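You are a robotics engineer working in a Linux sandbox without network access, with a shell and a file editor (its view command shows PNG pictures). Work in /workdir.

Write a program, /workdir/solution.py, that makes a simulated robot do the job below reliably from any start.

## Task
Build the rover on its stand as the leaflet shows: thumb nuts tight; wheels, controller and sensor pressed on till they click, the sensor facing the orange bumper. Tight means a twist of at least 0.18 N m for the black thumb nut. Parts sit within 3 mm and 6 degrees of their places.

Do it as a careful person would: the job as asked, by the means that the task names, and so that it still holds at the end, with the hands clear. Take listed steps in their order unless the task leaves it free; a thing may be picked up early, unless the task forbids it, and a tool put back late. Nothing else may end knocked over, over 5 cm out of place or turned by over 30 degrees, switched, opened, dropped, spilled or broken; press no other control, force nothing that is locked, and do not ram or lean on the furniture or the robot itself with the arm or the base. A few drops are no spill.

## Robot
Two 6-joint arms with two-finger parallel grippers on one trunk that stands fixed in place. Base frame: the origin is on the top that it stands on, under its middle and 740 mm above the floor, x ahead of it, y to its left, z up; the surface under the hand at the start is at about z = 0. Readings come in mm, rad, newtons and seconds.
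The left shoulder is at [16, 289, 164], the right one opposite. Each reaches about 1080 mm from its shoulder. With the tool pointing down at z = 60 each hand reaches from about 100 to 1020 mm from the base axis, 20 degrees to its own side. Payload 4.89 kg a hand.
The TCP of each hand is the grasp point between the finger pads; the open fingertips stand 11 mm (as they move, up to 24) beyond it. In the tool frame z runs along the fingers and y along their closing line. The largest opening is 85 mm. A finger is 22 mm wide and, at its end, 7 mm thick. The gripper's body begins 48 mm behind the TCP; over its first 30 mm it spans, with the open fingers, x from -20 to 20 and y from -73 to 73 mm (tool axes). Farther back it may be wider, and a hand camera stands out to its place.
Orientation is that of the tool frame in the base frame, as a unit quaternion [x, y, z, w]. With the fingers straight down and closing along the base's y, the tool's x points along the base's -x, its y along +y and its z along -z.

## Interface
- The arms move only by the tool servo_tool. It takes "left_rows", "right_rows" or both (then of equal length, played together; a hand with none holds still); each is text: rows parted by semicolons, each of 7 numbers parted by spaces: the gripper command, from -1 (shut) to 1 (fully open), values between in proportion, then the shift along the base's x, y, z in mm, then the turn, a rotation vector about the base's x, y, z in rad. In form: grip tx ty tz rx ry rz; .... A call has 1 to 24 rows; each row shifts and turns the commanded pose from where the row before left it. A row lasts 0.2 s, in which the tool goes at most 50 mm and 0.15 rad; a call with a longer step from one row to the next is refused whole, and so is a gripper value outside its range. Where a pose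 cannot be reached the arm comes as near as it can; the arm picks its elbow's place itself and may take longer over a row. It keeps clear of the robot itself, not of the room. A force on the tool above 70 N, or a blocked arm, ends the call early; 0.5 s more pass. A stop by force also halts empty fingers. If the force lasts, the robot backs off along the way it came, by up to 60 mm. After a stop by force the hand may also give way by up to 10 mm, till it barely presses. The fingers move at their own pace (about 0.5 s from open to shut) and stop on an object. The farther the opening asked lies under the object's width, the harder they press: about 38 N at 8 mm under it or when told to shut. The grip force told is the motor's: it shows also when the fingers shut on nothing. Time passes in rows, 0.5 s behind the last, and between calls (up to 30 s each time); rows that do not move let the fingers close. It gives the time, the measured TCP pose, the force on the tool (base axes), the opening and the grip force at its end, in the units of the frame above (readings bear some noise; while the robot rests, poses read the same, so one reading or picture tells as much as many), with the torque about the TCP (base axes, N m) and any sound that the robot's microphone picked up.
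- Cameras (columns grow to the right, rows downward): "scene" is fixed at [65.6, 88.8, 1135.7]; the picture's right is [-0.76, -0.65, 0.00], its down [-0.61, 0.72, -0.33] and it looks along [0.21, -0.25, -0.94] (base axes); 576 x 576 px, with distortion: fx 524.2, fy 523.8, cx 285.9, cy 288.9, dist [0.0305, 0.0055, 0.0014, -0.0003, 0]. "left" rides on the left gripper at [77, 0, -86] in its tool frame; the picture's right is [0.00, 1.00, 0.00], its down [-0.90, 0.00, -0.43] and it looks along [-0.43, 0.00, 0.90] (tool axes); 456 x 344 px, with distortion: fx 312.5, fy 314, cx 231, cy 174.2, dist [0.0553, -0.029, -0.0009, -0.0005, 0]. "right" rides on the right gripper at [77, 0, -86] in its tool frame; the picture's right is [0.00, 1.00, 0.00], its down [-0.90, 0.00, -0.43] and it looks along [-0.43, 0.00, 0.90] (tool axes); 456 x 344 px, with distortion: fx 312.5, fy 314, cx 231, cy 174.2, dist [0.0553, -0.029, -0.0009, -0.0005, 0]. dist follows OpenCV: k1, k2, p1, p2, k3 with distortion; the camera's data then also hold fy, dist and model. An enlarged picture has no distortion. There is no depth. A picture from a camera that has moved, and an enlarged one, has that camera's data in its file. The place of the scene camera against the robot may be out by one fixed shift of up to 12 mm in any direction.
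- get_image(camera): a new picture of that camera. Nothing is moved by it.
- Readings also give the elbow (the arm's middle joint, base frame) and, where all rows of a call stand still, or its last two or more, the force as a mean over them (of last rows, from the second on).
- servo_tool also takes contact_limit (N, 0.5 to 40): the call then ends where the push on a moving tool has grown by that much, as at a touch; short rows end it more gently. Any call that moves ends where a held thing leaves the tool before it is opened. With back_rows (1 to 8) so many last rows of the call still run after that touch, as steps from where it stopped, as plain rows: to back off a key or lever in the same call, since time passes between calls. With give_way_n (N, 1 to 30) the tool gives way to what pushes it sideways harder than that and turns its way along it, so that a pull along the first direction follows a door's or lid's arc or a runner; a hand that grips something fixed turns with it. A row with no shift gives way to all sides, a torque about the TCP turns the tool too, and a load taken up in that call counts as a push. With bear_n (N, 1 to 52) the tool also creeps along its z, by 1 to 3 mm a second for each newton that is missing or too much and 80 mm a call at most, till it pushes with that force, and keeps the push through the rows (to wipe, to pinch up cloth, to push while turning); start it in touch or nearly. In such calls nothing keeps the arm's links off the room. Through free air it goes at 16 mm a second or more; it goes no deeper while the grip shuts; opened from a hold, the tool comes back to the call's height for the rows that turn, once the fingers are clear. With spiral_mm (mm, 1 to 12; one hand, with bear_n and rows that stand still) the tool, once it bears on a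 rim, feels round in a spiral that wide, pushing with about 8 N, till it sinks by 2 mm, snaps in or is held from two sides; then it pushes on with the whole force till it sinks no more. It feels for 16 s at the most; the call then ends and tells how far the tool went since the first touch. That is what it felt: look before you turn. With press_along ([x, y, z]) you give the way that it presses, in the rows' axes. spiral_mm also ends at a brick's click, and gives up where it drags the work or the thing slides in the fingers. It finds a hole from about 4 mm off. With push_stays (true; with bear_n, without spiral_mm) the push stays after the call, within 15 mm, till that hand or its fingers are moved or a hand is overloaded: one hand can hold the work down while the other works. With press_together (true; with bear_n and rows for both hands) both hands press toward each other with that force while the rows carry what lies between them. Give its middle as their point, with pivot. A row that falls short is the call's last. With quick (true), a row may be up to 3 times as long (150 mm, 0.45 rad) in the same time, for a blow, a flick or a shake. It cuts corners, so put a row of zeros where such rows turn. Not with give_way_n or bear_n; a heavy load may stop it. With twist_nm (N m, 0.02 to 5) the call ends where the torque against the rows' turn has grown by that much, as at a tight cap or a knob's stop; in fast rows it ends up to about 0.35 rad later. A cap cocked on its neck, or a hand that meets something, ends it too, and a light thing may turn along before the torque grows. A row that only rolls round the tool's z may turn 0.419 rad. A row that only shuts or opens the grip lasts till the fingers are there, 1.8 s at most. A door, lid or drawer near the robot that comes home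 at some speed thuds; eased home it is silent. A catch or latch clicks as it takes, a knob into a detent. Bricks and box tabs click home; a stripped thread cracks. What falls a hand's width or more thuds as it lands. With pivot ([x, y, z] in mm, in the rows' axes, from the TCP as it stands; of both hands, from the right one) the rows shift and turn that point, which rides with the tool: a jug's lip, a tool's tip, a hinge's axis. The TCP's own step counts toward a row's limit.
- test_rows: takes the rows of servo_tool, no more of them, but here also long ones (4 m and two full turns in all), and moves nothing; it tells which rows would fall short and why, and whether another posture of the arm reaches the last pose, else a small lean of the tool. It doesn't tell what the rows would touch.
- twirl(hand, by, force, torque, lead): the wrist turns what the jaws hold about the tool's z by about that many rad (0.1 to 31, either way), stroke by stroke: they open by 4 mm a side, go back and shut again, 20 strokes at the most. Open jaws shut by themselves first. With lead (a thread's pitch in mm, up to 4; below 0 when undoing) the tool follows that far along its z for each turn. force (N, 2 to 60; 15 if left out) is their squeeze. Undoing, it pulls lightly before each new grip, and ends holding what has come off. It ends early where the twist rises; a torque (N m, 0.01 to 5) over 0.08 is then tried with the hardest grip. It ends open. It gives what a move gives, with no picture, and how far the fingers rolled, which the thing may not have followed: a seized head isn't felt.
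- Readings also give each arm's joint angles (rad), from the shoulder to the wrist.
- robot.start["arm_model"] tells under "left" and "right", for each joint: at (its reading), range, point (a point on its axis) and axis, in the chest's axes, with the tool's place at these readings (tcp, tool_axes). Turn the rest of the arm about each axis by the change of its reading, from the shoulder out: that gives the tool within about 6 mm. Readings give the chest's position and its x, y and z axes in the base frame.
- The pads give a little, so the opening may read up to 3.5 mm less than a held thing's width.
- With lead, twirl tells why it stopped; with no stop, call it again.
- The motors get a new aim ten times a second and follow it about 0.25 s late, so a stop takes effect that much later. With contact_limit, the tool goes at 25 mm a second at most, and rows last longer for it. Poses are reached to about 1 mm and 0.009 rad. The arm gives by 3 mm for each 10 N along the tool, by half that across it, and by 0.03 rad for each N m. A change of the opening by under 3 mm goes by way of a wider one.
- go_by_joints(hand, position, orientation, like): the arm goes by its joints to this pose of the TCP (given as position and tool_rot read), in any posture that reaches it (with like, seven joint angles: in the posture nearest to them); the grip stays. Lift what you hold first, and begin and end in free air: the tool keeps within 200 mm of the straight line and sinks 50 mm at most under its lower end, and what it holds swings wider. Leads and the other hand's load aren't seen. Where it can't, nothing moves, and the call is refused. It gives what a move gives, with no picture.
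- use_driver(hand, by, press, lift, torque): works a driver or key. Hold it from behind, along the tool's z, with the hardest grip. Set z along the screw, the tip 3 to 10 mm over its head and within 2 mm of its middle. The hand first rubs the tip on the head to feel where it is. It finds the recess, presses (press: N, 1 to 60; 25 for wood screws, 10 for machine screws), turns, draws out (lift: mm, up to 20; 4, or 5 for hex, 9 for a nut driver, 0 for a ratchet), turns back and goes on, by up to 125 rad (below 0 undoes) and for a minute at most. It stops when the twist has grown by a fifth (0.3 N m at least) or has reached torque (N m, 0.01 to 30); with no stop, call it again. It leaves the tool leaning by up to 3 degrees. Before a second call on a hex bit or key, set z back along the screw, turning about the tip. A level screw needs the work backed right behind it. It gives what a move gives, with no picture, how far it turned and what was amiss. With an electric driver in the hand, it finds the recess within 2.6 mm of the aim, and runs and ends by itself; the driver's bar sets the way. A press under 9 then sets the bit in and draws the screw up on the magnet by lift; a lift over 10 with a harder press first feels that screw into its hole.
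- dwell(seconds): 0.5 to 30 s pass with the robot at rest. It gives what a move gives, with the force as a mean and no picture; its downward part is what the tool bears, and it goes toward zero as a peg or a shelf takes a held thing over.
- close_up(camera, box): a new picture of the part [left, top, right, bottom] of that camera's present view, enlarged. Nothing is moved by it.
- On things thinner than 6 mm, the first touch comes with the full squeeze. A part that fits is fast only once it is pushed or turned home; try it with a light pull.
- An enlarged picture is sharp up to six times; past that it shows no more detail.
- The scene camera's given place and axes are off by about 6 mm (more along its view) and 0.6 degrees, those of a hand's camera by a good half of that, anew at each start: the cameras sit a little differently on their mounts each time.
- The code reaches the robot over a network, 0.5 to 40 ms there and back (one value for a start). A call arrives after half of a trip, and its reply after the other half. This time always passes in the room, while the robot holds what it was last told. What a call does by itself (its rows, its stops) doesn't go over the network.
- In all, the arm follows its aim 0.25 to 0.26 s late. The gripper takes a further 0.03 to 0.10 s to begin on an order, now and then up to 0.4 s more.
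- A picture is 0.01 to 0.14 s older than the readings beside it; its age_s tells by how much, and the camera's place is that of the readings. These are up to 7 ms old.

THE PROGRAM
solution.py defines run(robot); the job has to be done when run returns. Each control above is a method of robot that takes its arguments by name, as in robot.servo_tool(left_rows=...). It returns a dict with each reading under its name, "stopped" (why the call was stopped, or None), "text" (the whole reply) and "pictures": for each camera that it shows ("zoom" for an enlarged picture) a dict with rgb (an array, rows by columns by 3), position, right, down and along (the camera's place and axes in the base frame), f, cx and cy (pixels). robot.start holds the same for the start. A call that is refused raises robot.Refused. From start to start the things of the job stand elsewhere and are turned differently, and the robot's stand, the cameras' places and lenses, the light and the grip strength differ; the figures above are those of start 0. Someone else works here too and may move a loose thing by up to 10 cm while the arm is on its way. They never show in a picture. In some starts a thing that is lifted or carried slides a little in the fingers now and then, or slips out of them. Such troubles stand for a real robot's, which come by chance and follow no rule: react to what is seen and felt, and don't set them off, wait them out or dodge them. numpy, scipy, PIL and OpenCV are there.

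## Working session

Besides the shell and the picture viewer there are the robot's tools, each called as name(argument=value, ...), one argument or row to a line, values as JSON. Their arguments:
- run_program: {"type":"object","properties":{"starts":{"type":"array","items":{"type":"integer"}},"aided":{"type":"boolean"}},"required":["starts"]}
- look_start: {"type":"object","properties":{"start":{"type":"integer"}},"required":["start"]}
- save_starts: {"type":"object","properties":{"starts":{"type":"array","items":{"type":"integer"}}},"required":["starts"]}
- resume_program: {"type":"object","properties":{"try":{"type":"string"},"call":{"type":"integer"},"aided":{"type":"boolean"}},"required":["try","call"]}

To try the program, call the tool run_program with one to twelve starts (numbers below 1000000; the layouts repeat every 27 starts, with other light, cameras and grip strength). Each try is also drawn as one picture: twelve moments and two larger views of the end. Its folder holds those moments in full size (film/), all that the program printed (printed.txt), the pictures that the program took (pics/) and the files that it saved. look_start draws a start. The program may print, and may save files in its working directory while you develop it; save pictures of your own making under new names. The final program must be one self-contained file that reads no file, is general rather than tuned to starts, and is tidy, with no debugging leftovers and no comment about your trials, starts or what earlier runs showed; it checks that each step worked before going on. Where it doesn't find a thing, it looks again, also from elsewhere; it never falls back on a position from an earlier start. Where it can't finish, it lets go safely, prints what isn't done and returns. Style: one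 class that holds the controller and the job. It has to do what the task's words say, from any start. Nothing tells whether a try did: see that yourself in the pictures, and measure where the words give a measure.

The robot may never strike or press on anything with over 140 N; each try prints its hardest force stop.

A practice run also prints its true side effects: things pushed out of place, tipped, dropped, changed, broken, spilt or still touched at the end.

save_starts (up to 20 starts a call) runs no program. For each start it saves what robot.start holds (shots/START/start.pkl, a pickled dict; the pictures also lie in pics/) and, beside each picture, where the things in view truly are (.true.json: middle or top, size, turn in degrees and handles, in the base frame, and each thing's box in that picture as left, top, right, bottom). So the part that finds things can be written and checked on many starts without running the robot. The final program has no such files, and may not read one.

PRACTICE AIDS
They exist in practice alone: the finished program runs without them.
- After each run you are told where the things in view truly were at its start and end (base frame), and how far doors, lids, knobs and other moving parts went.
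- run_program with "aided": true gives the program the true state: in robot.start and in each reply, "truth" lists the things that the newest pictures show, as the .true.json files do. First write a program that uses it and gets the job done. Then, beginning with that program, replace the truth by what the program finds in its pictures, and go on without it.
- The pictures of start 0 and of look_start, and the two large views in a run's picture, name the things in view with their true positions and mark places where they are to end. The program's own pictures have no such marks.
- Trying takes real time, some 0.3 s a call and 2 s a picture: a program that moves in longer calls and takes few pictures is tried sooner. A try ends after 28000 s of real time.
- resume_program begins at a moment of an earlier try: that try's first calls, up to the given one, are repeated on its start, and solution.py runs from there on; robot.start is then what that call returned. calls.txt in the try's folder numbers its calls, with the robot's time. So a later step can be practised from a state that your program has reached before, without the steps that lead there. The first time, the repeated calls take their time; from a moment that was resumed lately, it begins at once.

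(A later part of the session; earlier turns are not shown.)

```bash
cd /workdir; cat src/d_ctrl.py
```

```text
# ---------------------------------------------------------------- the robot and the job

CELL = 5.0
GROUND = np.concatenate([pixel_grid(np.arange(-150, 800, CELL), np.arange(-750, 750, CELL)),
                         np.zeros((300, 190, 1))], -1)
CLUTTER_HEIGHT = 280.0
LOOSE_HEIGHT = 62.0
FULL_FRAME = (0, 0, 456, 344)
SURE = 0.74
LOOK_BACK = 85.0
# The point on the chassis that the camera looks at, its distance, and the tool's yaw and pitch.
CALIBRATION_VIEWS = [(0, 0, 270, 50, 10), (30, -80, 250, 0, 0), (20, 90, 260, 0, 30), (-60, 0, 230, -70, 25),
                     (70, 0, 240, -90, -20), (0, 0, 260, -135, 5), (0, 0, 300, -60, 15), (0, 0, 330, 20, -15),
                     (0, 0, 250, -110, 30)]


def cells(points):
    """The index of the ground cells under the points."""
    index = np.round((points[..., :2] - GROUND[0, 0, :2]) / CELL).astype(int)
    return index[..., 1].clip(0, GROUND.shape[0] - 1), index[..., 0].clip(0, GROUND.shape[1] - 1)


def cheapest_path(cost, start, end):
    """Closely spaced points on a smooth path over the ground that keeps a map of costs low."""
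    cost = cost[::2, ::2]
    ids = np.arange(cost.size).reshape(cost.shape)
    pairs = ((ids[:, :-1], ids[:, 1:], 1), (ids[:-1], ids[1:], 1),
             (ids[:-1, :-1], ids[1:, 1:], 1.41), (ids[1:, :-1], ids[:-1, 1:], 1.41))
    a, b = (np.concatenate([pair[k].ravel() for pair in pairs]) for k in (0, 1))
    lengths = np.concatenate([np.full(pair[0].size, pair[2]) for pair in pairs])
    graph = sparse.coo_matrix((lengths * (cost.flat[a] + cost.flat[b]), (a, b)), (cost.size, cost.size))
    first, last = (ids[tuple(index // 2 for index in cells(point))] for point in (start, end))
    onward = dijkstra(graph, directed=False, indices=last, return_predecessors=True)[1]
    nodes = [first]
    while nodes[-1] != last:
        nodes.append(onward[nodes[-1]])
    corners = np.array([start, *GROUND[::2, ::2].reshape(-1, 3)[nodes[1:-1]], end]) * (1, 1, 0)
    smooth = ndimage.gaussian_filter1d(np.pad(corners, ((8, 8), (0, 0)), "reflect", reflect_type="odd"), 2, axis=0)
    return resample(smooth[8:-8], np.arange(len(corners)), max(40, len(corners)))


def resample(values, marks, count):
    """The rows of values at count places that are evenly spaced along their rising marks."""
    places = np.linspace(marks[0], marks[-1], count)
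    return np.column_stack([np.interp(places, marks, column) for column in values.T])


class RoverBuilder:
    """Controls both arms and does the job."""

    def __init__(self, robot):
        self.robot = robot
        self.reading = robot.start
        self.bases = {hand: np.array(robot.start["arm_model"][hand]["point"][0]) * (1, 1, 0) for hand in HANDS}
        self.aim = {hand: self.read_pose(hand) for hand in HANDS}
        self.opening = {hand: OPEN for hand in HANDS}
        self.adrift = set(HANDS)
        self.parked = set()
        self.correction = {hand: np.eye(4) for hand in HANDS}
        self.mat_colours = {hand: [] for hand in HANDS}
        self.chassis = None
        self.chassis_by_hand = {}
        self.parts = []
        self.racks = []
        self.held = None
        self.sounds = []
        self.failed_grips = []
        self.ground_seen = np.zeros(GROUND.shape[:2], bool)
        self.ground_free = np.zeros(GROUND.shape[:2], bool)
        self.clutter = np.full(GROUND.shape[:2], -np.inf)
        self.steps = leaflet()

    # ------------------------------------------------------------ moving

    def read_pose(self, hand):
        turn = Rotation.from_quat(self.reading[f"{hand}_tool_rot"]).as_rotvec()
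        return pose(self.reading[f"{hand}_position"], np.degrees(turn))

    def rows(self, hand, poses, start):
        grip = np.clip(self.opening[hand] / (OPEN / 2) - 1, -1, 1)
        steps = [np.r_[grip, b[:3, 3] - a[:3, 3], np.radians(turn_between(a, b))]
                 for a, b in zip([start] + poses, poses)]
        return {f"{hand}_rows": ";".join(" ".join(f"{value:.5f}" for value in step) for step in steps)}

    def take(self, reading):
        self.reading = reading
        self.sounds += re.findall(r"heard: (.*)", reading["text"])

    def lose_track(self, hand):
        """Notes that the commanded pose is no longer known exactly; the next picture will tell it."""
        self.aim[hand] = self.read_pose(hand)
        self.adrift.add(hand)

    def follow(self, hand, poses, **options):
        """Moves the tool through closely spaced poses; tells whether it got to the last one."""
        self.parked.discard(hand)
        for first in range(0, len(poses), 24):
            batch = poses[first:first + 24]
            self.take(self.robot.servo_tool(**self.rows(hand, batch, self.aim[hand]), **options))
            self.aim[hand] = batch[-1]
            if self.reading["stopped"] or length(self.read_pose(hand)[:3, 3] - batch[-1][:3, 3]) > 15:
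                self.lose_track(hand)
                return False
        return True

    def arm_bearing(self, hand, tools):
        """The direction of the arm's plane, and the wrist's place as seen from the arm's base."""
        wrist = (tools[..., :3, 3] - WRIST_LENGTH * tools[..., :3, 2] - self.bases[hand]) * (1, 1, 0)
        offset = HANDS[hand] * np.arcsin(np.minimum(1, WRIST_OFFSET / length(wrist)))
        return np.degrees(np.arctan2(wrist[..., 1], wrist[..., 0]) + offset), wrist

    def roll(self, hand, tools):
        """About how far the arm's last joint is turned in these tool poses."""
        x, z = tools[..., :3, 0], tools[..., :3, 2]
        upright = -(x + x[..., 2:] / np.maximum(1 - z[..., 2:], 1e-6) * z)
        return wrap(np.degrees(np.arctan2(upright[..., 1], upright[..., 0])) - self.arm_bearing(hand, tools)[0])

    def blend(self, hand, start, end, stations, step):
        """Poses through stations (x, y, z and the share of the turn that is done), a row apart each.

        The tool turns the way that the arm's last joint allows.
        """
        (lean0, roll0), (lean1, roll1) = ((swing(-Z, tool[:3, 2]), self.roll(hand, tool)) for tool in (start, end))

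        def poses_at(places):
            tools = np.tile(np.eye(4), (len(places), 1, 1))
            leans = Rotation.from_rotvec(np.radians(lean0 + places[:, 3:] * (lean1 - lean0)))
            tools[:, :3, 3], tools[:, :3, :3] = places[:, :3], leans.as_matrix()
            yaws = roll0 + places[:, 3] * (roll1 - roll0) + self.arm_bearing(hand, tools @ DOWN)[0]
            turns = leans * Rotation.from_rotvec(np.outer(np.radians(yaws), Z))
            tools[:, :3, :3] = turns.as_matrix()
            return tools @ DOWN, np.degrees((turns[1:] * turns[:-1].inv()).magnitude())

        fine = resample(stations, np.arange(len(stations)), 8 * len(stations) + 50)
        effort = np.maximum(length(np.diff(fine[:, :3], axis=0)) / step, poses_at(fine)[1] / 7.8) + 1e-9
        return list(poses_at(resample(fine, np.r_[0, effort.cumsum()], int(effort.sum() + 2)))[0][1:])

    def line(self, hand, start, end, step=30.0):
        return self.blend(hand, start, end, np.array([[*start[:3, 3], 0], [*end[:3, 3], 1]]), step)

    def move(self, hand, end, step=30.0, **options):
        return self.follow(hand, self.line(hand, self.aim[hand], end, step), **options)

    def set_fingers(self, hand, opening):
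        self.opening[hand] = opening
        self.follow(hand, [self.aim[hand]])
        return self.reading[f"{hand}_opening"]

    def rest(self, seconds=0.5):
        self.take(self.robot.dwell(seconds=seconds))

    def headroom(self, hand, tools):
        """About how far the arm stays from folding up and from meeting its own shoulder or the mast."""
        bearing, side = np.radians(self.arm_bearing(hand, tools)[0]), HANDS[hand]
        inward = side * np.stack([np.sin(bearing), -np.cos(bearing), 0 * bearing], -1)
        foot, shoulder = self.bases[hand], self.bases[hand] + SHOULDER_HEIGHT * Z
        wrist = tools[..., :3, 3] - WRIST_LENGTH * tools[..., :3, 2]
        forearm_end = wrist + side * WRIST_LINK * unit(np.cross(tools[..., :3, 2], inward)) - WRIST_OFFSET * inward
        margins = [length(forearm_end - shoulder) - 160, 790 - length(forearm_end - shoulder),
                   from_segment(0 * Z, foot, forearm_end * (1, 1, 0)) - 160]
        for point, radius in HAND_BALLS:
            centre = tools[..., :3, :3] @ point + tools[..., :3, 3]
            margins += [from_segment(centre, shoulder, shoulder + WRIST_OFFSET * inward) - radius - 103,
                        from_segment(centre, foot, shoulder) - radius - 103, length(centre[..., :2]) - radius - 60]
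        return np.min(margins, 0)

    def strain(self, hand, tools):
        """A cost for how awkward tool poses are for an arm."""
        roll, room = self.roll(hand, tools), self.headroom(hand, tools)
        lean = np.degrees(np.arccos(np.clip(-tools[..., 2, 2], -1, 1)))
        crossing = np.maximum(0, -HANDS[hand] * tools[..., 1, 3] - 130) / 40
        cost = 0.04 * lean + (roll / 200) ** 2 + np.maximum(0, 15 - room) / 5 + crossing
        return np.where((abs(roll) > 165) | (room < -35) | (lean > 62), np.inf, cost)

    def intrusion(self, points):
        """How deep points reach into the space over large things that are not part of the kit."""
        return (self.clutter[cells(points[points[:, 2] < CLUTTER_HEIGHT])]).max(initial=0)

    def route(self, hand, start, end, load=None):
        """Poses that lead from start to end, over the parts and round the clutter.

        load holds points, in the tool's frame, of what the hand carries. A load goes slowly and
        low, and over bare mat where it can.
        """
        empty = load is None
        tops = np.full(GROUND.shape[:2], 0.0 if not empty else LOOSE_HEIGHT if self.chassis is not None else 130.0)
        if self.chassis is not None:
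            spots = skin(self.solids(), 5)
            np.maximum.at(tops, cells(spots), spots[:, 2])
        size = 0 if empty else length(load[:, :2]).max()
        awkward = (np.maximum(0, 310 - length(GROUND - self.bases[hand])) / 12 + np.maximum(0, 220 - length(GROUND)) / 12
                   + np.maximum(0, self.clutter + max(size, 90) + 15) / 15 * (min(start[2, 3], end[2, 3]) < 300))
        if not empty:
            awkward += ndimage.maximum_filter(tops, int(2 * (size + 15) / CELL)) / 14
        path = cheapest_path(1 + awkward, start[:3, 3], end[:3, 3])
        freedom = np.cumsum(1 / (0.3 + awkward[cells(path)]) ** 2)
        share = (freedom - freedom[0]) / (freedom[-1] - freedom[0])
        path[:, 2] = np.linspace(start[2, 3], end[2, 3], len(path)) if empty else 0
        points = hand_points(OPEN if empty else round(self.opening[hand] + 12))[::3]
        points = points if empty else np.r_[points, load[::2]]
        tops = ndimage.maximum_filter(tops, 7) + 11
        turns = [start] + self.blend(hand, start, end, np.c_[path, share], 8)
        lifts = [max(0, (tops[cells(spots)] - spots[:, 2]).max()) for spots in (carry(tool, points) for tool in turns)]
        places = np.array([tool[:3, 3] for tool in turns])
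        nearest = length(path[:, None, :2] - places[None, :, :2])
        heights = (places[:, 2] + lifts - np.maximum(nearest - 8, 0))[:, 1:].max(1)
        path[:, 2] = np.maximum(path[:, 2], heights)
        stations = np.r_[[[*start[:3, 3], 0]], np.c_[path, share], [[*end[:3, 3], 1]]]
        return self.blend(hand, start, end, stations, 38 if empty else 22)

    def reachable(self, hand, poses, start=None):
        """Asks the robot whether the arm gets through the poses, from where it stands now."""
        picks = np.unique(np.linspace(0, len(poses) - 1, 24).round().astype(int))
        try:
            reply = self.robot.test_rows(**self.rows(hand, [poses[k] for k in picks], self.aim[hand]))
        except self.robot.Refused:
            return False
        return "fall short" not in reply["text"]

    def make_way(self, hand):
        """Parks the other arm."""
        for other in set(HANDS) - self.parked - {hand}:
            self.park(other)

    def park(self, hand):
        self.opening[hand] = OPEN
        self.travel(hand, pointing(45 * HANDS[hand], 0, (360, 600 * HANDS[hand], 340)))
        self.parked.add(hand)

    def travel(self, hand, end, load=None):
        return self.follow(hand, self.route(hand, self.aim[hand], end, load))

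    def visit(self, hand, end):
        """Takes the empty hand to a pose for a look, if it can get there."""
        self.make_way(hand)
        poses = self.route(hand, self.aim[hand], end)
        if not self.reachable(hand, poses):
            return False
        self.opening[hand] = OPEN
        return self.follow(hand, poses + [end] * 2)

    # ------------------------------------------------------------ looking

    def solids(self, without=None):
        """Everything known on the table, in the base frame."""
        things = [solid for part in self.parts if part is not without and part is not self.held
                  for solid in placed(SHAPES[part.kind], self.pose_of(part))]
        return things + self.racks + (placed(CHASSIS + STAND, self.chassis) if self.chassis is not None else [])

    def pose_of(self, part):
        return part.pose if part.seat is None else self.chassis @ part.seat.where

    def picture(self, hand, points=None, margin=12.0):
        """A picture by the hand's camera, enlarged round the given points; None if they are out of view."""
        frame = FULL_FRAME
        if points is not None:
            whole = View(hand, None, self.aim[hand] @ CAMERA_MOUNT, 313.0, 231.0, 174.0, None, None)
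            pixels = project(whole, points).clip(0, FULL_FRAME[2:])
            low, high = pixels.min(0), pixels.max(0)
            if (high - low).min() < 2:
                return None
            border = margin * whole.f / length(points.mean(0) - whole.camera[:3, 3]) + 4
            half = np.minimum(max(((high - low) / 2 + border) / (4, 3)).clip(10) * np.array([4, 3]), (228, 172))
            middle = ((low + high) / 2).clip(half, FULL_FRAME[2:] - half)
            frame = np.r_[middle - half, middle + half]
        shot = self.robot.close_up(camera=hand, box=[int(value) for value in frame])["pictures"]["zoom"]
        camera = np.eye(4)
        camera[:3, :3] = Rotation.from_matrix(np.array([shot["right"], shot["down"], shot["along"]]).T).as_matrix()
        camera[:3, 3] = shot["position"]
        tool = camera @ inverse(CAMERA_MOUNT)
        if hand in self.adrift:
            self.aim[hand] = tool
            self.adrift.discard(hand)
        rgb = np.asarray(shot["rgb"], np.float32)
        red, green, blue = rgb.reshape(-1, 3).T
        mat = (green > 1.04 * red) & (green < 1.6 * red) & (green > 1.06 * blue) & (green > 40)
        if points is None and (mat.mean() > 0.25 or not self.mat_colours[hand]):
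            self.mat_colours[hand].append(np.median(rgb.reshape(-1, 3)[mat], 0) if mat.any() else MAT_COLOUR)
        rgb = rgb * (MAT_COLOUR / np.median(self.mat_colours[hand], 0)).astype(np.float32)
        blockers = placed(fingers(self.reading[f"{hand}_opening"]), tool)
        return View(hand, rgb, camera @ self.correction[hand], shot["f"], shot["cx"] - 0.5, shot["cy"] - 0.5,
                    tool, blockers)

    def among_things(self, view, without=None):
        """The view with all that is known to stand in the way."""
        return view._replace(blockers=view.blockers + self.bulk(SURE, without))

    def find_chassis(self, view):
        """The chassis' pose in a view, or None."""
        postures = [pose(PLATE_HEIGHT * Z, yaw * Z) for yaw in range(0, 360, 10)]
        for pixel in spot_marks(view, "chassis", cover(view, view.blockers))[:4]:
            guess = best_matches(view, "chassis", pixel, postures, 130)[0].pose
            fit = fit_pose([view], CHASSIS, guess, (10, 10, 5, 0.2, 0.2, 5), (10, 7, 4, 2, 1.5))
            if fit.agreement > 0.55 and fit.shown > 0.5:
                return fit.pose
        return None

    def calibrate(self, hand):
        """Looks at the chassis from several sides to learn the true place of the hand's camera."""
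        side, views, guesses = HANDS[hand], [], []
        for x, y, reach, yaw, pitch in CALIBRATION_VIEWS:
            target = carry(self.chassis, (x, y * side, 0))
            if len(views) < 6 and self.visit(hand, aimed(target, reach, side * yaw, pitch)):
                self.rest()
                view = self.picture(hand)
                pixel = project(view, self.chassis[:3, 3])
                guess = match(view, "chassis", pixel, [shifted(self.chassis, -self.chassis[:3, 3] * (1, 1, 0))], 20)
                fits = [fit_pose([view], CHASSIS, start, (6, 6, 6, 0.5, 0.5, 2), reaches)
                        for start in (guess[0].pose, self.chassis) for reaches in ((6, 4, 2, 1.2), (3, 3, 2, 1.2))]
                fit = max(fits, key=lambda each: each.agreement)
                if fit.agreement > 0.65:
                    views.append(view)
                    guesses.append(fit.pose)
        if len(views) < 4:
            return False
        correction, self.chassis, misfit = fit_camera(views, guesses)
        self.chassis_by_hand[hand] = self.chassis
        self.correction[hand] = self.correction[hand] @ correction
        return misfit < 0.3

    def postures(self, kind, ups, floor=0.0):
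        return [resting(kind, up, yaw, floor + (6 if kind == "wheel" and abs(up[2]) < 0.1 else 0))
                for up in ups for yaw in ((0,) if KINDS[kind].round and abs(up[2]) > 0.99 else range(0, 360, 15))]

    def identify(self, view, kind, pixel, ups):
        """Fits a part that lies on the mat near a pixel."""
        size, fits = max(4.0, KINDS[kind].radius / 6), [Fit(None)]
        for _, share, guess in best_matches(view, kind, pixel, self.postures(kind, ups), max(8, 0.9 * KINDS[kind].radius))[:3]:
            if share > 0.1:
                fits.append(fit_pose([view], SHAPES[kind], guess, (5, 5, 0.3, 0.3, 0.3, 10), (size, size, 2.5, 1.5, 1)))
        return max(fits, key=quality)

    def missing(self, kind, least=0.0):
        """How many parts of a kind have not been seen at least that well."""
        return KINDS[kind].count - sum(part.kind == kind and part.quality >= least for part in self.parts)

    def scan(self, hand):
        """Looks for parts that lie as usual and are not yet surely known, from where the hand stands."""
        whole = self.picture(hand)
        for kind in (kind for kind in list(KINDS)[1:] if self.missing(kind, SURE)):
            hidden = cover(whole, whole.blockers + self.bulk(SURE))
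            for pixel in spot_marks(whole, kind, hidden)[:14]:
                fit = self.identify(self.among_things(whole), kind, pixel, KINDS[kind].ups)
                if quality(fit) < 0.4 or self.occupied(kind, fit.pose, self.bulk(SURE)):
                    continue
                close = self.picture(hand, carry(fit.pose, SKINS[kind]))
                if close is not None:
                    close = self.among_things(close)
                    fit = self.identify(close, kind, project(close, fit.pose[:3, 3]), KINDS[kind].ups)
                    if fit.pose is not None:
                        self.add_part(kind, likeliest([close], kind, fit))
                if not self.missing(kind, SURE):
                    break
        return whole

    def suspects(self, view, kind):
        """The points at which a view shows a kind's paints where nothing known has them."""
        paints = set(KINDS[kind].marks) | ({"plate", None} if "black" in KINDS[kind].marks else set())
        known = [solid for solid in self.solids() if solid.paint in paints and solid.half.max() > 3]
        pixels = spot_marks(view, kind, cover(view, view.blockers + known))[:20]
        if not len(pixels):
            return []
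        eye, ways = view.camera[:3, 3], rays(view, pixels)
        reach = np.minimum(depths(self.bulk(), eye, ways).min(0), eye[2] / np.maximum(-ways[:, 2], 1e-3))
        points = eye + ways * (reach - 14)[:, None]
        return [point for point in points if self.clutter[cells(point)] < 0 and length(point[:2]) > 75
                and min(length((point - base)[:2]) for base in self.bases.values()) > 85]

    def look_round(self, point, reach):
        """Yields the hand each time that its camera looks at a point from another side."""
        sides = [(hand, yaw, pitch, aimed(point, reach, yaw, pitch))
                 for hand in HANDS for yaw in range(0, 360, 30) for pitch in (-15, 0, 25, 50)]
        costs = np.array([self.strain(hand, tool) - 0.02 * abs(pitch) + 0.01 * length(turn_between(self.aim[hand], tool))
                          + self.intrusion(carry(tool, hand_points(OPEN))) / 8 + 2 * (hand in self.parked)
                          + self.in_shadow(tool, point) for hand, _, pitch, tool in sides])
        looks = np.array([(tool @ CAMERA_MOUNT)[:3, 2] for *_, tool in sides])
        for _ in range(10):
            best = costs.argmin()
            hand, tool = sides[best][0], sides[best][3]
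            costs += 6 * (looks @ looks[best] > np.cos(np.radians(24)))
            costs[best] = np.inf
            if self.visit(hand, tool):
                costs += [0 if other == hand else 3 for other, *_ in sides]
                yield hand

    def in_shadow(self, tool, point):
        """A cost for known things that hide a point from the camera."""
        eye = carry(tool, CAMERA_MOUNT[:3, 3])
        sight = point + 8 * np.array(ALL_AXES) - eye
        return 8 * (depths(self.bulk(), eye, unit(sight)).min(0) < length(sight) - 12).mean()

    def examine(self, kind, point):
        """Looks closely at a point from three sides for a part in any pose."""
        views, size = [], length(SKINS[kind]).max()
        for hand in self.look_round(point, 190 + size):
            self.rest()
            view = self.picture(hand, point + size * np.array(ALL_AXES), 22)
            views += [self.among_things(view)] if view else []
            if len(views) == 3:
                break
        if len(views) > 1:
            fit = locate(views, kind, point)
            self.trace_locate(views, kind, fit)
            self.add_part(kind, fit)

    def search(self, kind, near=None):
        """Looks for a part that has fallen or was moved: round a point first, and then everywhere."""
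        def stations():
            if near is not None:
                yield from islice(self.look_round(near * (1, 1, 0) + 20 * Z, 330), 3)
            for hand in sorted(HANDS, key=lambda name: name in self.parked):
                yield from (hand for tool in self.lookouts(hand) if self.visit(hand, tool))
            yield from islice(self.look_round(self.chassis[:3, 3], 300), 6)

        tried, wanted = [], self.missing(kind) - 1
        for hand in stations():
            points = self.suspects(self.picture(hand), kind)
            if near is not None:
                points.sort(key=lambda point: length(point - near))
            for point in [point for point in points if all(length(point - other) > 20 for other in tried)][:3]:
                if self.missing(kind) > wanted:
                    tried.append(point)
                    self.examine(kind, point)
            if self.missing(kind) <= wanted:
                return True
        return False

    def bulk(self, least=0.0, without=None):
        """The larger solids of the chassis and of the parts that were seen at least that well."""
        things = [solid for part in self.parts if part.quality >= least and part is not without and part is not self.held
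                  for solid in placed(SHAPES[part.kind], self.pose_of(part))]
        return [solid for solid in things + placed(CHASSIS + STAND, self.chassis) if solid.half.min() > 1.6]

    @staticmethod
    def occupied(kind, where, solids):
        """Whether a part in this pose would lie inside one of the solids."""
        return distance_to(carry(where, 0.6 * SKINS[kind][::4]), solids) < -1.0

    def add_part(self, kind, fit):
        """Takes a find in; of rival finds, the better seen ones stay."""
        if quality(fit) < 0.55 or self.occupied(kind, fit.pose, self.bulk(min(quality(fit), SURE))):
            return
        self.parts = [part for part in self.parts if part.quality >= SURE
                      or not self.occupied(kind, fit.pose, placed(SHAPES[part.kind], part.pose))]
        self.parts.append(SimpleNamespace(kind=kind, pose=fit.pose, quality=quality(fit), seat=None))
        if self.missing(kind) < 0:
            self.forget(min((part for part in self.parts if part.kind == kind and part.seat is None),
                            key=lambda part: part.quality))
        if kind == "wheel" and fit.pose[2, 3] > 31:
            self.racks += placed(RACK, axes(unit(fit.pose[:3, 2] * (1, 1, 0)), Z, fit.pose[:3, 3] * (1, 1, 0)))

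    def forget(self, part):
        self.parts = [other for other in self.parts if other is not part]

    def map_ground(self, view):
        """Notes where the bare mat shows; large areas where it never does are clutter."""
        pixels = project(view, GROUND)
        shown = sample(cover(view, view.blockers), pixels) < 0.01
        self.ground_seen |= shown
        self.ground_free |= shown & (sample(likeness(tones(cv2.blur(view.rgb, (3, 3))), "mat"), pixels) > 0.6)
        known = np.zeros_like(shown)
        known[cells(skin(self.solids(), 4))] = True
        other = self.ground_seen & ~self.ground_free & ~ndimage.binary_dilation(known, iterations=2)
        other = ndimage.binary_opening(ndimage.binary_closing(other, np.ones((4, 4))), np.ones((10, 10)))
        other = ndimage.binary_closing(other, np.ones((15, 15)))
        other |= ~self.ground_seen & (GROUND[..., 0] > 500)
        self.clutter = CELL * (ndimage.distance_transform_edt(other) - ndimage.distance_transform_edt(~other))

    def lookouts(self, hand):
        side = HANDS[hand]
        return [shifted(tool, np.array([x, y * side, 440]) - carry(tool, CAMERA_MOUNT[:3, 3]))
                for x, y, yaw, pitch in ((240, 90, 0, 28), (420, 100, 0, 18), (400, 390, 0, 18), (240, 300, 0, 32))
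                for tool in [pointing(yaw * side, pitch)]]

    def survey(self):
        """Finds the chassis, calibrates both cameras on it and finds the parts."""
        for hand in HANDS:
            self.move(hand, shifted(self.aim[hand], max(0, 350 - self.aim[hand][2, 3]) * Z))
        for hand in HANDS:
            for tool in self.lookouts(hand):
                if self.chassis is None and self.visit(hand, tool):
                    self.chassis = self.find_chassis(self.picture(hand))
            if self.chassis is None or not (self.calibrate(hand) or self.calibrate(hand)):
                return False
            for tool in self.lookouts(hand):
                if self.visit(hand, tool):
                    self.map_ground(self.scan(hand))
        for part in [part for part in self.parts if part.quality < SURE]:
            self.forget(part)
            self.examine(part.kind, part.pose[:3, 3])
        for kind in list(KINDS)[1:]:
            while self.missing(kind) and self.search(kind):
                pass
        return True
```

```bash
cd /workdir; cat src/e_job.py
```

```text
    # ------------------------------------------------------------ planning

    def crowding(self, tool, width, solids, gaps):
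        """A cost for how near the hand comes to things, and the widest of the finger gaps that fits."""
        if carry(tool, hand_points(width))[:, 2].min() < 1.0:
            return np.inf, 0
        for rank, gap in enumerate(gaps):
            points = carry(tool, hand_points(min(width + gap, OPEN)))
            room = min(distance_to(points, solids), 6)
            if room > (2.0 if gap != gaps[-1] else 0.9):
                return 0.7 * rank + (6 - room) ** 2 / 10 + self.intrusion(points) / 8, min(width + gap, OPEN)
        return np.inf, 0

    def plans(self, part, targets, way, accepts=None, tries=12):
        """Yields ways to take a part to one of the targets (pose, cost), the best first.

        A plan that the caller marks as refused at its "pick" or "place" end makes similar ones dearer.
        """
        holds = [hold for hold in grasps(part.kind) if -(part.pose @ hold.tool)[2, 2] > 0.45]
        holds = [hold for hold in holds if accepts is None or accepts(hold)]
        if not holds or not targets:
            return
        names, solids = list(HANDS), self.solids(without=part)
        tools = np.array([hold.tool for hold in holds])
        picks, places = part.pose @ tools, np.array([target for target, _ in targets]) @ tools[:, None]
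        costs = np.array([self.strain(hand, picks)[:, None] + self.strain(hand, places) + 0.3 * (hand in self.parked)
                          for hand in names])
        costs += np.array([hold.cost for hold in holds])[:, None] + [cost for _, cost in targets]
        for hand, tool in self.failed_grips:
            costs[names.index(hand)] += 3.0 * alike(picks, tool)[:, None]
        known = {}

        def crowding(tool, width, gaps):
            key = (tuple(tool.round(2).ravel()), gaps)
            if key not in known:
                known[key] = self.crowding(tool, width, solids, gaps)
            return known[key]

        for _ in range(tries):
            best = SimpleNamespace(cost=np.inf)
            for index in np.argsort(costs, axis=None):
                h, k, t = np.unravel_index(index, costs.shape)
                if costs[h, k, t] >= best.cost or len(known) > 2500:
                    break
                width = holds[k].width
                at_pick, opening = crowding(picks[k], width, (14, 6))
                if costs[h, k, t] + at_pick >= best.cost:
                    continue
                at_place, release = crowding(places[k, t], width, (8, 4))
                if costs[h, k, t] + at_pick + at_place < best.cost:
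                    best = SimpleNamespace(
                        cost=costs[h, k, t] + at_pick + at_place, hand=names[h], part=part, hold=tools[k], width=width,
                        opening=opening, release=release, target=targets[t][0], way=way, refused=None,
                        begun=False)
            if best.cost == np.inf:
                return
            yield best
            ends = picks[:, None] if best.refused == "pick" else places
            bad = (part.pose if best.refused == "pick" else best.target) @ best.hold
            costs[names.index(best.hand)] += 0.3 + 4.0 * alike(ends, bad)

    def first_reachable(self, plans):
        """The first plan that the arm can carry out, or None."""
        for plan in plans:
            hand, pick, place = plan.hand, plan.part.pose @ plan.hold, plan.target @ plan.hold
            self.make_way(hand)
            lookout, raised = backed(pick, LOOK_BACK), shifted(pick, 60 * Z)
            there = self.route(hand, self.aim[hand], lookout) + [pick] * 6 + [raised]
            if not self.reachable(hand, there):
                plan.refused = "pick"
            elif not self.reachable(hand, there + self.route(hand, raised, shifted(place, -15 * plan.way))
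                                    + [place] * 8 + [backed(place, 50)]):
                plan.refused = "place"
            else:
                return plan
        return None

    def way_out(self, plan, tool):
        """The sideways shift that frees a held part from under an overhang, so that it can be lifted."""
        points = np.r_[carry(plan.part.pose, SKINS[plan.part.kind]), carry(tool, hand_points(plan.width))]
        solids = self.solids(without=plan.part)
        needed = min(1.0, distance_to(points + 3 * Z, solids) - 0.3)

        def room(shift):
            stops = [shift / 2 + 3 * Z] + [shift + rise * Z for rise in range(3, 70, 6)]
            return min(distance_to(points + stop, solids) for stop in stops)

        shifts = [0 * Z] + [size * heading(a) for size in (8, 16, 28, 45) for a in range(0, 360, 45)]
        return next((shift for shift in shifts if room(shift) >= needed), 0 * Z)

    def free_spots(self, part):
        """A few places on the mat, with their costs, where a part can be laid down and gripped again."""
        taken = (self.clutter > 0) | ~self.ground_seen
        taken[cells(skin(self.solids(without=part), 5))] = True
        taken |= distance(placed([box((0, 0, -PLATE_HEIGHT), (220, 190, 9))], self.chassis)[0], GROUND) < 0
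        room = ndimage.distance_transform_edt(~taken) * CELL - length(SKINS[part.kind][:, :2]).max()
        reach = np.min([length(GROUND - base) for base in self.bases.values()], 0)
        cost = (np.maximum(0, 45 - room) / 6 + np.maximum(0, 330 - reach) / 15 + np.maximum(0, 200 - GROUND[..., 0]) / 15
                + length((GROUND - part.pose[:3, 3])[..., :2]) / 400)
        cost[room < 8] = np.inf
        spots = []
        while len(spots) < 4 and np.isfinite(cost.min()):
            best = np.unravel_index(cost.argmin(), cost.shape)
            spots.append((GROUND[best], cost[best]))
            cost[length(GROUND - GROUND[best]) < 80] = np.inf
        return spots

    def plan_regrasp(self, part, seat):
        """A plan that lays a part down in the open, turned as far as it can toward the way it goes in."""
        targets = [(shifted(resting(part.kind, up, yaw), spot), cost + self.off_upright(up, seat) / 8)
                   for spot, cost in self.free_spots(part) for up in STABLE_UPS[part.kind] for yaw in range(0, 360, 30)]
        return self.first_reachable(self.plans(part, targets, -Z))

    @staticmethod
    def off_upright(up, seat):
        """How far a part with this axis pointing up has to be tipped to go into the seat."""
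        return min(angle(up, target[2, :3]) for target in same_poses(seat.kind, seat.where))

    def loose(self, kind):
        return [part for part in self.parts if part.kind == kind and part.seat is None]

    def begun(self, part, seat):
        """If a loose part stands in line with the seat and has entered it: its gap, and its pose when home."""
        way = self.chassis[:3, :3] @ seat.way
        home = min(same_poses(seat.kind, self.chassis @ seat.where), key=lambda each: length(turn_between(each, part.pose)))
        if KINDS[seat.kind].round:
            home = without_spin(home, part.pose)
        offset = (home - part.pose)[:3, 3]
        if length(np.cross(offset, way)) < 2.5 and offset @ way < seat.entry + 2 and length(turn_between(home, part.pose)) < 5:
            return offset @ way, home
        return None

    def plan_mounting(self, seat):
        """A plan that takes one of the loose parts straight to the seat, or None."""
        targets = [(target, 0.0) for target in same_poses(seat.kind, self.chassis @ seat.where)]
        accepts = (lambda hold: hold.tool[2, 2] < -0.999) if seat.kind == "nut" else None
        way = self.chassis[:3, :3] @ seat.way
        for part in self.loose(seat.kind):
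            if self.begun(part, seat):
                plan = self.first_reachable(self.plans(part, [(self.begun(part, seat)[1], 0.0)], way, accepts))
                if plan:
                    plan.begun = True
                return plan
        options = [next(self.plans(part, targets, way, accepts), None) for part in self.loose(seat.kind)]
        for option in sorted(filter(None, options), key=lambda plan: plan.cost):
            plan = self.first_reachable(self.plans(option.part, targets, way, accepts))
            if plan:
                return plan
        return None

    def in_the_way(self, seat):
        """A loose part that would hinder the seat's part, or be hard to reach once that is on."""
        where = self.chassis @ seat.where
        space = [solid for out in (0, 12) for solid in placed(SHAPES[seat.kind], where @ pose(-out * seat.way @ seat.where[:3, :3]))]
        for part in self.parts:
            points = carry(part.pose, SKINS[part.kind])
            on_chassis = part.pose[2, 3] > PLATE_HEIGHT and length(part.pose[:2, 3] - self.chassis[:2, 3]) < 125
            if part.seat is None and part.kind != seat.kind and (on_chassis or any(
                    distance_to(points + rise * Z, space) < 7.9 for rise in (0, 15, 30) if seat.kind == "wheel")):
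                return part
        return None

    # ------------------------------------------------------------ handling parts

    def sight(self, hand, part):
        """Measures a loose part anew; tells whether it still lies about where it did."""
        view = self.picture(hand, carry(part.pose, SKINS[part.kind]))
        if view is None:
            return False
        view = self.among_things(view, part)
        fit = max((fit_pose([view], SHAPES[part.kind], part.pose, (4, 4, 0.1, 0.1, 0.1, 4), reaches)
                   for reaches in ((5, 3, 1.5, 0.8), (2, 1.5, 0.8))), key=quality)
        if KINDS[part.kind].round:
            fit = fit._replace(pose=without_spin(fit.pose, part.pose))
        fit = likeliest([view], part.kind, fit)
        self.trace("sight", view, part.kind, fit, part.pose)
        if fit.agreement < 0.62 or fit.shown < 0.25:
            return False
        part.pose = fit.pose
        return True

    def lose(self, hand, part, near):
        """Gives a part up as lost, takes the hand out of the way and looks for the part again."""
        self.held = None
        self.forget(part)
        self.move(hand, shifted(self.aim[hand], 50 * Z), 15)
        self.search(part.kind, near)

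    def dropped(self, plan):
        """Whether the part has left the fingers."""
        return (abs(self.reading[f"{plan.hand}_opening"] - plan.width + 1) > 3
                or "left the tool" in str(self.reading["stopped"]))

    def holds(self, plan):
        """Whether the hand still holds the part; if not, the part is looked for."""
        if self.dropped(plan):
            self.lose(plan.hand, plan.part, carry(self.aim[plan.hand], plan.grip[:3, 3]))
            return False
        return True

    def pick(self, plan):
        """Grips the plan's part; tells whether the hand then holds it."""
        hand, part, planned = plan.hand, plan.part, plan.part.pose
        self.opening[hand] = OPEN
        if not self.travel(hand, backed(planned @ plan.hold, LOOK_BACK)):
            self.failed_grips.append((hand, planned @ plan.hold))
            return False
        self.rest()
        if not self.sight(hand, part):
            self.failed_grips.append((hand, planned @ plan.hold))
            self.lose(hand, part, planned[:3, 3])
            return False
        tool = part.pose @ plan.hold
        cost, self.opening[hand] = self.crowding(tool, plan.width, self.solids(without=part), (14, 6))
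        if cost == np.inf or length(turn_between(planned, part.pose)) > 10:
            self.opening[hand] = OPEN
            return False
        near, opening = backed(tool, 45), self.opening[hand]
        gripped = (self.follow(hand, self.line(hand, self.aim[hand], near, 15) + [near])
                   and self.move(hand, tool, 5, contact_limit=8))
        if gripped:
            tool = self.settle(hand, tool, tool[:3, 2], 1.2)
            self.set_fingers(hand, max(plan.width - 12, 0))
            gripped = not self.dropped(plan)
        if not gripped:
            self.failed_grips.append((hand, tool))
            self.set_fingers(hand, opening)
            self.withdraw(hand, 50)
            self.lose(hand, part, part.pose[:3, 3])
            return False
        grip = inverse(tool) @ part.pose
        plan.grip = shifted(grip, (inverse(plan.hold) - grip)[1, 3] * Y)
        self.held = part
        return plan.begun or self.lift(plan, tool)

    def lift(self, plan, tool):
        """Gently frees a gripped part from where it lies; tells whether the hand then holds it."""
        hand, shift = plan.hand, self.way_out(plan, tool)
        for step in ([3 * Z, shift] if shift.any() else []) + [10 * Z]:
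            self.move(hand, shifted(self.aim[hand], step), 4, contact_limit=6)
        return self.holds(plan)

    def withdraw(self, hand, by):
        self.move(hand, backed(self.aim[hand], by), 15)

    def release(self, plan):
        self.set_fingers(plan.hand, plan.release)
        self.held = None
        self.withdraw(plan.hand, 70)

    def settle(self, hand, goal, way, tolerance):
        """Nudges the tool till it truly stands on the line along way through the goal; gives its pose."""
        for attempt in range(4):
            tool = self.picture(hand, carry(goal, [(-20, -20, 20), (20, 20, 20)])).tool
            miss, twist = goal[:3, 3] - tool[:3, 3], turn_between(tool, goal)
            on_line = length(np.cross(miss, way)) < tolerance + 0.1 * attempt
            if attempt == 3 or length(miss) > 8 or (on_line and length(miss) < 1.2 and length(twist) < 0.3):
                return tool
            gain = 1.0 if length(miss) > 1.5 else 0.6
            self.move(hand, shifted(turned(self.aim[hand], twist * (length(twist) > 0.2)), gain * miss))
            self.rest()

    def check_chassis(self, hand):
        """Measures the chassis anew, as it has some play on its stand."""
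        view = self.picture(hand)
        if self.held is not None:
            view = view._replace(blockers=view.blockers + placed(SHAPES[self.held.kind], self.held.pose))
        shape = CHASSIS + [solid for part in self.parts if part.seat is not None
                           for solid in placed(SHAPES[part.kind], part.seat.where)]
        self.chassis = self.chassis_by_hand[hand]
        fit = fit_pose([view], shape, self.chassis, (0.3, 0.3, 0.02, 0.01, 0.01, 0.1), (2, 1.2, 0.8))
        self.trace("chassis", view, shape, fit, self.chassis)
        if fit.agreement > 0.5:
            self.chassis = turned(fit.pose, swing(fit.pose[:3, 2], Z))

    def check_grip(self, plan):
        """Measures how the part sits in the fingers, where it may have slid; tells whether that is sure."""
        kind = plan.part.kind
        view = self.among_things(self.picture(plan.hand, carry(self.aim[plan.hand] @ plan.grip, SKINS[kind]), 8))
        guess, tool_axes = view.tool @ plan.grip, view.tool[:3, :3]
        fit = fit_pose([view], SHAPES[kind], guess, (0.3, 0.4, 0.1, 0.1, 0.3, 0.3), (1.5, 1, 0.8), tool_axes)
        for shift, turn in product((0 * Z, 3 * Z, 4 * X, -4 * X), (0, -7, 7)):
            if fit.agreement > 0.85:
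                break
            start = view.tool @ pose(shift + 12 * Z, turn * Y) @ pose(-12 * Z) @ plan.grip
            rival = fit_pose([view], SHAPES[kind], start, (3, 0.4, 3, 0.2, 6, 0.3), (4, 2.5, 1.5, 1, 0.8), tool_axes)
            if rival.agreement > fit.agreement + 0.08 and rival.shown > 0.7 * fit.shown:
                fit = rival
        self.trace("grip", view, kind, fit, guess)
        if fit.agreement < 0.55 or length(turn_between(fit.pose, likeliest([view], kind, fit).pose)) > 45:
            return False
        plan.part.pose, plan.grip = fit.pose, inverse(view.tool) @ fit.pose
        return True

    def bring(self, plan, target):
        """Carries the held part to a pose; tells whether it is still held there."""
        for _ in range(2):
            if self.travel(plan.hand, target @ inverse(plan.grip), carry(plan.grip, SKINS[plan.part.kind])):
                self.rest()
                break
            if not self.holds(plan):
                return False
        return self.holds(plan)

    def lay_down(self, plan):
        """Sets the held part down on the mat at the plan's target."""
        hand = plan.hand
        if not self.bring(plan, shifted(plan.target, 14 * Z)):
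            return
        sure = self.check_grip(plan)
        above = shifted(plan.target, 6 * Z) @ inverse(plan.grip)
        if self.move(hand, above, 4, contact_limit=4):
            self.move(hand, shifted(above, -8 * Z), 2, contact_limit=3)
        self.release(plan)
        plan.part.pose = plan.target
        if not sure:
            self.lose(hand, plan.part, plan.target[:3, 3])

    def put_back(self, plan):
        """Lays the held part down on the mat, so that it can be gripped anew."""
        kind, hand, now = plan.part.kind, plan.hand, self.aim[plan.hand] @ plan.grip
        up = max(STABLE_UPS[kind], key=lambda axis: axis @ now[2, :3])
        upright = turned(now, swing(now[:3, :3] @ up, Z))
        upright[:3, 3] = resting(kind, up)[:3, 3]
        targets = [(shifted(turned(upright, yaw * Z), spot), cost + abs(yaw) / 90)
                   for spot, cost in self.free_spots(plan.part) for yaw in range(-90, 91, 45)]
        plan.target = min(targets, key=lambda each: each[1] + self.strain(hand, each[0] @ inverse(plan.grip)))[0]
        self.lay_down(plan)

    # ------------------------------------------------------------ mounting parts

    def mount(self, plan, seat):
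        """Takes the held part to its seat and fastens it there; tells whether it then sits right."""
        hand = plan.hand
        if seat.kind == "nut" and not plan.begun:
            plan.target = turned(plan.target, (110 - self.roll(hand, plan.target @ plan.hold)) * Z)
        where = inverse(self.chassis) @ plan.target
        if not plan.begun and not self.bring(plan, shifted(plan.target, -(seat.entry + 10) * plan.way)):
            return False
        for attempt in range(3):
            if attempt or not plan.begun:
                if not self.check_grip(plan):
                    break
                self.check_chassis(hand)
                plan.target = self.chassis @ where
                ready = shifted(plan.target, -(seat.entry + 2.5) * plan.way) @ inverse(plan.grip)
                self.move(hand, ready, 4)
                self.rest()
                self.settle(hand, ready, plan.way, 0.45)
            if not self.holds(plan):
                return False
            if seat.kind == "nut":
                return self.finish(plan, seat, self.screw_on(plan, seat))
            if self.click_on(plan) if seat.kind in CLICK_FORCES else self.fit_in(plan, 3, 12):
                return self.finish(plan, seat, True)
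            if not self.holds(plan):
                return False
            self.ease(plan)
            if not self.advance(plan, self.gap(plan) - seat.entry - 10, 2, contact_limit=4):
                return self.holds(plan) and self.finish(plan, seat, self.gap(plan) < 2.5)
        self.put_back(plan)
        return False

    def gap(self, plan):
        """How far the held part still is from its target."""
        return (plan.target @ inverse(plan.grip) - self.read_pose(plan.hand))[:3, 3] @ plan.way

    def push(self, plan):
        """The force with which the hand presses along the plan's way."""
        return -np.dot(self.reading[f"{plan.hand}_force"], plan.way)

    def advance(self, plan, by, step, **options):
        return self.move(plan.hand, shifted(self.aim[plan.hand], by * plan.way), step, **options)

    def ease(self, plan):
        """Takes the push off the part."""
        if self.push(plan) > 2.5:
            self.advance(plan, (1 - self.push(plan)) / ARM_STIFFNESS, 2)

    def fit_in(self, plan, beyond, force):
        """Moves the held part into its seat, feeling for the way if it lands on a rim."""
        for _ in range(2):
            if self.gap(plan) > 2.5 - beyond and not self.dropped(plan):
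                if self.advance(plan, self.gap(plan) + beyond, force / 4, contact_limit=force) or self.gap(plan) < 2.5:
                    break
        self.trace_state(plan, "in")
        if self.gap(plan) > 2.5 and not self.dropped(plan):
            self.follow(plan.hand, [self.aim[plan.hand]], bear_n=max(force, 8), spiral_mm=4, press_along=list(plan.way))
            self.lose_track(plan.hand)
            self.trace_state(plan, "spiral")
        return self.gap(plan) < 2.5 and not self.dropped(plan)

    def click_on(self, plan):
        """Presses the held part on, a little harder each time, till it is heard to click."""
        self.sounds = []
        self.fit_in(plan, 0, 6)
        for _ in range(14):
            if any("snap" in sound or "click" in sound for sound in self.sounds):
                return True
            if self.dropped(plan) or abs(self.gap(plan)) > 4 or self.push(plan) > CLICK_FORCES[plan.part.kind]:
                break
            self.advance(plan, 0.8, 1)
            self.trace_state(plan, "push")
        return False

    def screw_on(self, plan, seat):
        """Starts the held thumb nut on its stud and turns it till it is tight."""
        hand, stud = plan.hand, plan.target[:3, 3]
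        if not plan.begun:
            self.advance(plan, self.gap(plan) - 2, 1.5, contact_limit=3)
            self.trace_state(plan, "touch")
            start = self.aim[hand]
            self.follow(hand, [pose(stud + (0.5 + THREAD_PITCH * a / 360) * plan.way, a * plan.way) @ pose(-stud) @ start
                               for a in np.arange(0, 221, 7.5)], twist_nm=0.15)
        if self.dropped(plan):
            return False
        gap = self.gap(plan)
        self.set_fingers(hand, plan.release)
        square = turned(self.aim[hand], swing(self.aim[hand][:3, 2], plan.way))
        square[:3, 3] = (plan.target @ plan.hold)[:3, 3] - gap * plan.way
        self.move(hand, square, 3)
        self.settle(hand, square, plan.way, 0.5)
        plan.grip = inverse(plan.hold)
        for twist in (NUT_TWISTS[0],) * 3 + (NUT_TWISTS[1],):
            self.take(self.robot.twirl(hand=hand, by=31, lead=THREAD_PITCH, torque=twist))
            self.lose_track(hand)
            self.trace_state(plan, "twirl %s" % self.reading["fingers rolled"])
            if self.reading["stopped"]:
                return "torque asked" in self.reading["stopped"] and self.gap(plan) < 2.5
        return False

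    def finish(self, plan, seat, fast):
        """Lets go of a part and checks by eye that it sits in its place."""
        hand, part = plan.hand, plan.part
        self.ease(plan)
        self.release(plan)
        self.set_fingers(hand, OPEN)
        where = self.chassis @ seat.where
        view = self.among_things(self.picture(hand, carry(where, SKINS[seat.kind])), part)
        fit = fit_pose([view], SHAPES[seat.kind], where, (1, 1, 0.5, 1, 1, 1))
        self.trace("seat", view, seat.kind, fit, where)
        if not fast or fit.agreement < 0.66 or length(fit.pose[:3, 3] - where[:3, 3]) > 2.5:
            self.lose(hand, part, where[:3, 3])
            part = next((each for each in self.loose(seat.kind) if self.begun(each, seat)), None)
            if not fast or part is None or self.begun(part, seat)[0] > 2:
                return False
        part.seat, part.quality, seat.part = seat, 1.0, part
        return True

    def fill(self, seat):
        """Gets a part into the seat, whatever it takes; tells whether that worked."""
        for _ in range(12):
            if not self.loose(seat.kind) and not self.search(seat.kind):
                return False
            hindrance = self.in_the_way(seat)
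            plan = None if hindrance else self.plan_mounting(seat)
            if plan:
                if self.pick(plan) and self.mount(plan, seat):
                    return True
                continue
            parts = [hindrance] if hindrance else sorted(
                self.loose(seat.kind), key=lambda part: self.off_upright(part.pose[2, :3], seat))
            for part in parts:
                goal = seat if part.kind == seat.kind else next(
                    other for step in self.steps for other in step if other.kind == part.kind and other.part is None)
                plan = self.plan_regrasp(part, goal)
                if plan:
                    break
            else:
                return False
            if self.pick(plan):
                self.lay_down(plan)
        return False

    # ------------------------------------------------------------ the job

    def run(self):
        """Builds the rover step by step and reports what is left undone."""
        seats = [seat for step in self.steps for seat in step]
        try:
            if self.survey():
                all(self.fill(seat) for seat in seats)
        finally:
            for hand in HANDS:
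                self.park(hand)
        undone = [seat.name for seat in seats if seat.part is None]
        print("Not done: " + ", ".join(undone) if undone else "The rover is built.")

    def trace(self, *a):
        pass

    trace_locate = trace_state = trace
```

```bash
cd /workdir; cat dev.py solution.py build.sh ed.py
```

```text
from dv import *
from rover import *
import time, os
class Dev(RoverBuilder):
    count=0
    def log(s,*a): print('[%.0f]'%s.reading['time_s'],*a,flush=True)
    def snap(s,view,items,text):
        s.count+=1; cv2.imwrite('o%03d.jpg'%s.count,overlay(view,items,1,'%d %s'%(s.count,text))); return s.count
    def trace(s,tag,view,kind,fit,guess):
        n=s.snap(view,[(SHAPES[kind] if isinstance(kind,str) else kind,fit.pose)],tag)
        A=view.tool[:3,:3] if tag=='grip' else np.eye(3)
        s.log(' ',tag,'o%d'%n,'a%.2f s%.2f'%(fit.agreement,fit.shown),(fit.pose[:3,3]-guess[:3,3])@A,turn_between(guess,fit.pose)@A)
    def trace_miss(s,goal,tool): pass
    def trace_locate(s,views,kind,fit):
        n=[s.snap(v,[(SHAPES[kind],fit.pose)],'locate') for v in views]; s.log('  locate',kind,'o%d'%n[0],show(fit.pose),'up',fit.pose[2,:3],'a%.2f s%.2f %d'%fit[1:])
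        pickle.dump((views,kind,fit),open('loc%d.pkl'%n[0],'wb'))
    def search(s,kind,near=None):
        s.log('SEARCH',kind,near); return super().search(kind,near)
    def fill(s,seat):
        r=super().fill(seat); s.log('DONE' if r else 'FAILED',seat.name); return r
    def add_part(s,kind,fit):
        if fit.pose is not None: s.log('  found',kind,fit.pose[:3,3].round(1),round(quality(fit),2))
        super().add_part(kind,fit)
    def calibrate(s,h):
        r=super().calibrate(h); s.log('cal',h,r,show(s.correction[h]),show(s.chassis)); return r
    def first_reachable(s,plans):
        p=super().first_reachable(plans)
        if p:
            a,b=p.part.pose@p.hold,p.target@p.hold
            s.log('PLAN',p.part.kind,p.hand,'cost %.1f'%p.cost,'from',p.part.pose[:3,3].round(),'lean %.0f %.0f roll %.0f %.0f'%(angle(a[:3,2],-Z),angle(b[:3,2],-Z),s.roll(p.hand,a),s.roll(p.hand,b)),'tcp',p.hold[:3,3].round(1),'w',p.width,p.opening,p.release)
        return p
    def trace_state(s,plan,tag): s.state(plan.hand,'%s gap %.1f'%(tag,s.gap(plan)))
    def state(s,h,tag=''):
        r=s.reading; s.log('  ',tag,carry(inverse(s.chassis),r[h+'_position']).round(1),'F',r[h+'_force'],'T',r[h+'_torque'],'o',r[h+'_opening'],r[h+'_gripper_force'])
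    def save(s,name):
        d={k:v for k,v in s.__dict__.items() if k!='robot'}; d['reading']={k:v for k,v in s.reading.items() if k not in('pictures','truth')}
        pickle.dump(d,open(name+'.pkl','wb')); s.log('SAVED',name,'call',s.robot.n)
    def load(s,f):
        s.__dict__.update(pickle.load(open(f,'rb')))
    def __init__(s,robot,state=None):
        s.robot=Counted(robot)
        if state: s.load(state)
        else: RoverBuilder.__init__(s,s.robot)
class Counted:
    def __init__(s,r): s.r=r; s.n=0; s.start=r.start; s.Refused=r.Refused
    def __getattr__(s,k):
        f=getattr(s.r,k)
        def g(**a):
            s.n+=1; r=f(**a)
            if k=='test_rows' and 'fall short' in r['text']: print('   test:',[l for l in r['text'].split('\n') if 'fall short' in l][0][:200])
            elif r.get('stopped') and not ('as much as was asked' in r['stopped'] and a.get('contact_limit') not in(8,4)): print('   #%d stop:'%s.n,r['stopped'][:110])
            snd=[l for l in r.get('text','').split('\n') if any(w in l.lower() for w in('sound','heard','click','thud'))]
            if snd: print('   #%d'%s.n,snd)
            return r
        return g
import sys
sys.path.insert(0,'/workdir')
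from dev import *
def run(robot):
    b=Dev(robot)
    try:
        ok=b.survey(); b.save('survey')
        for k,step in enumerate(b.steps):
            for seat in step:
                if not b.fill(seat): return
            b.save('step%d'%k)
    except Exception:
        import traceback; traceback.print_exc(file=sys.stdout)
    finally:
        for h in HANDS: b.park(h)
        print('cpu',time.process_time()); print('\n'*3000)
#!/bin/sh
cd /workdir && cat src/*.py > rover.py
import re
def sub(f,a,b,n=1):
    p='/workdir/'+f; s=open(p).read()
    assert s.count(a)>=1,('missing',a[:60])
    assert n==0 or s.count(a)==n,('count',s.count(a),a[:60])
    open(p,'w').write(s.replace(a,b))
def func(f,name,new):
    """replace a top-level function or method by name"""
    p='/workdir/'+f; s=open(p).read()
    m=re.search(r'^( *)def %s\(.*?(?=^\s*\n(?:\1(?:def |@|# ---|class )| {0,%d}\S)|\Z)'%(name,0),s,re.S|re.M); assert m,name
    open(p,'w').write(s[:m.start()]+new.strip('\n')+'\n'*bool(new.strip())+s[m.end():])
```

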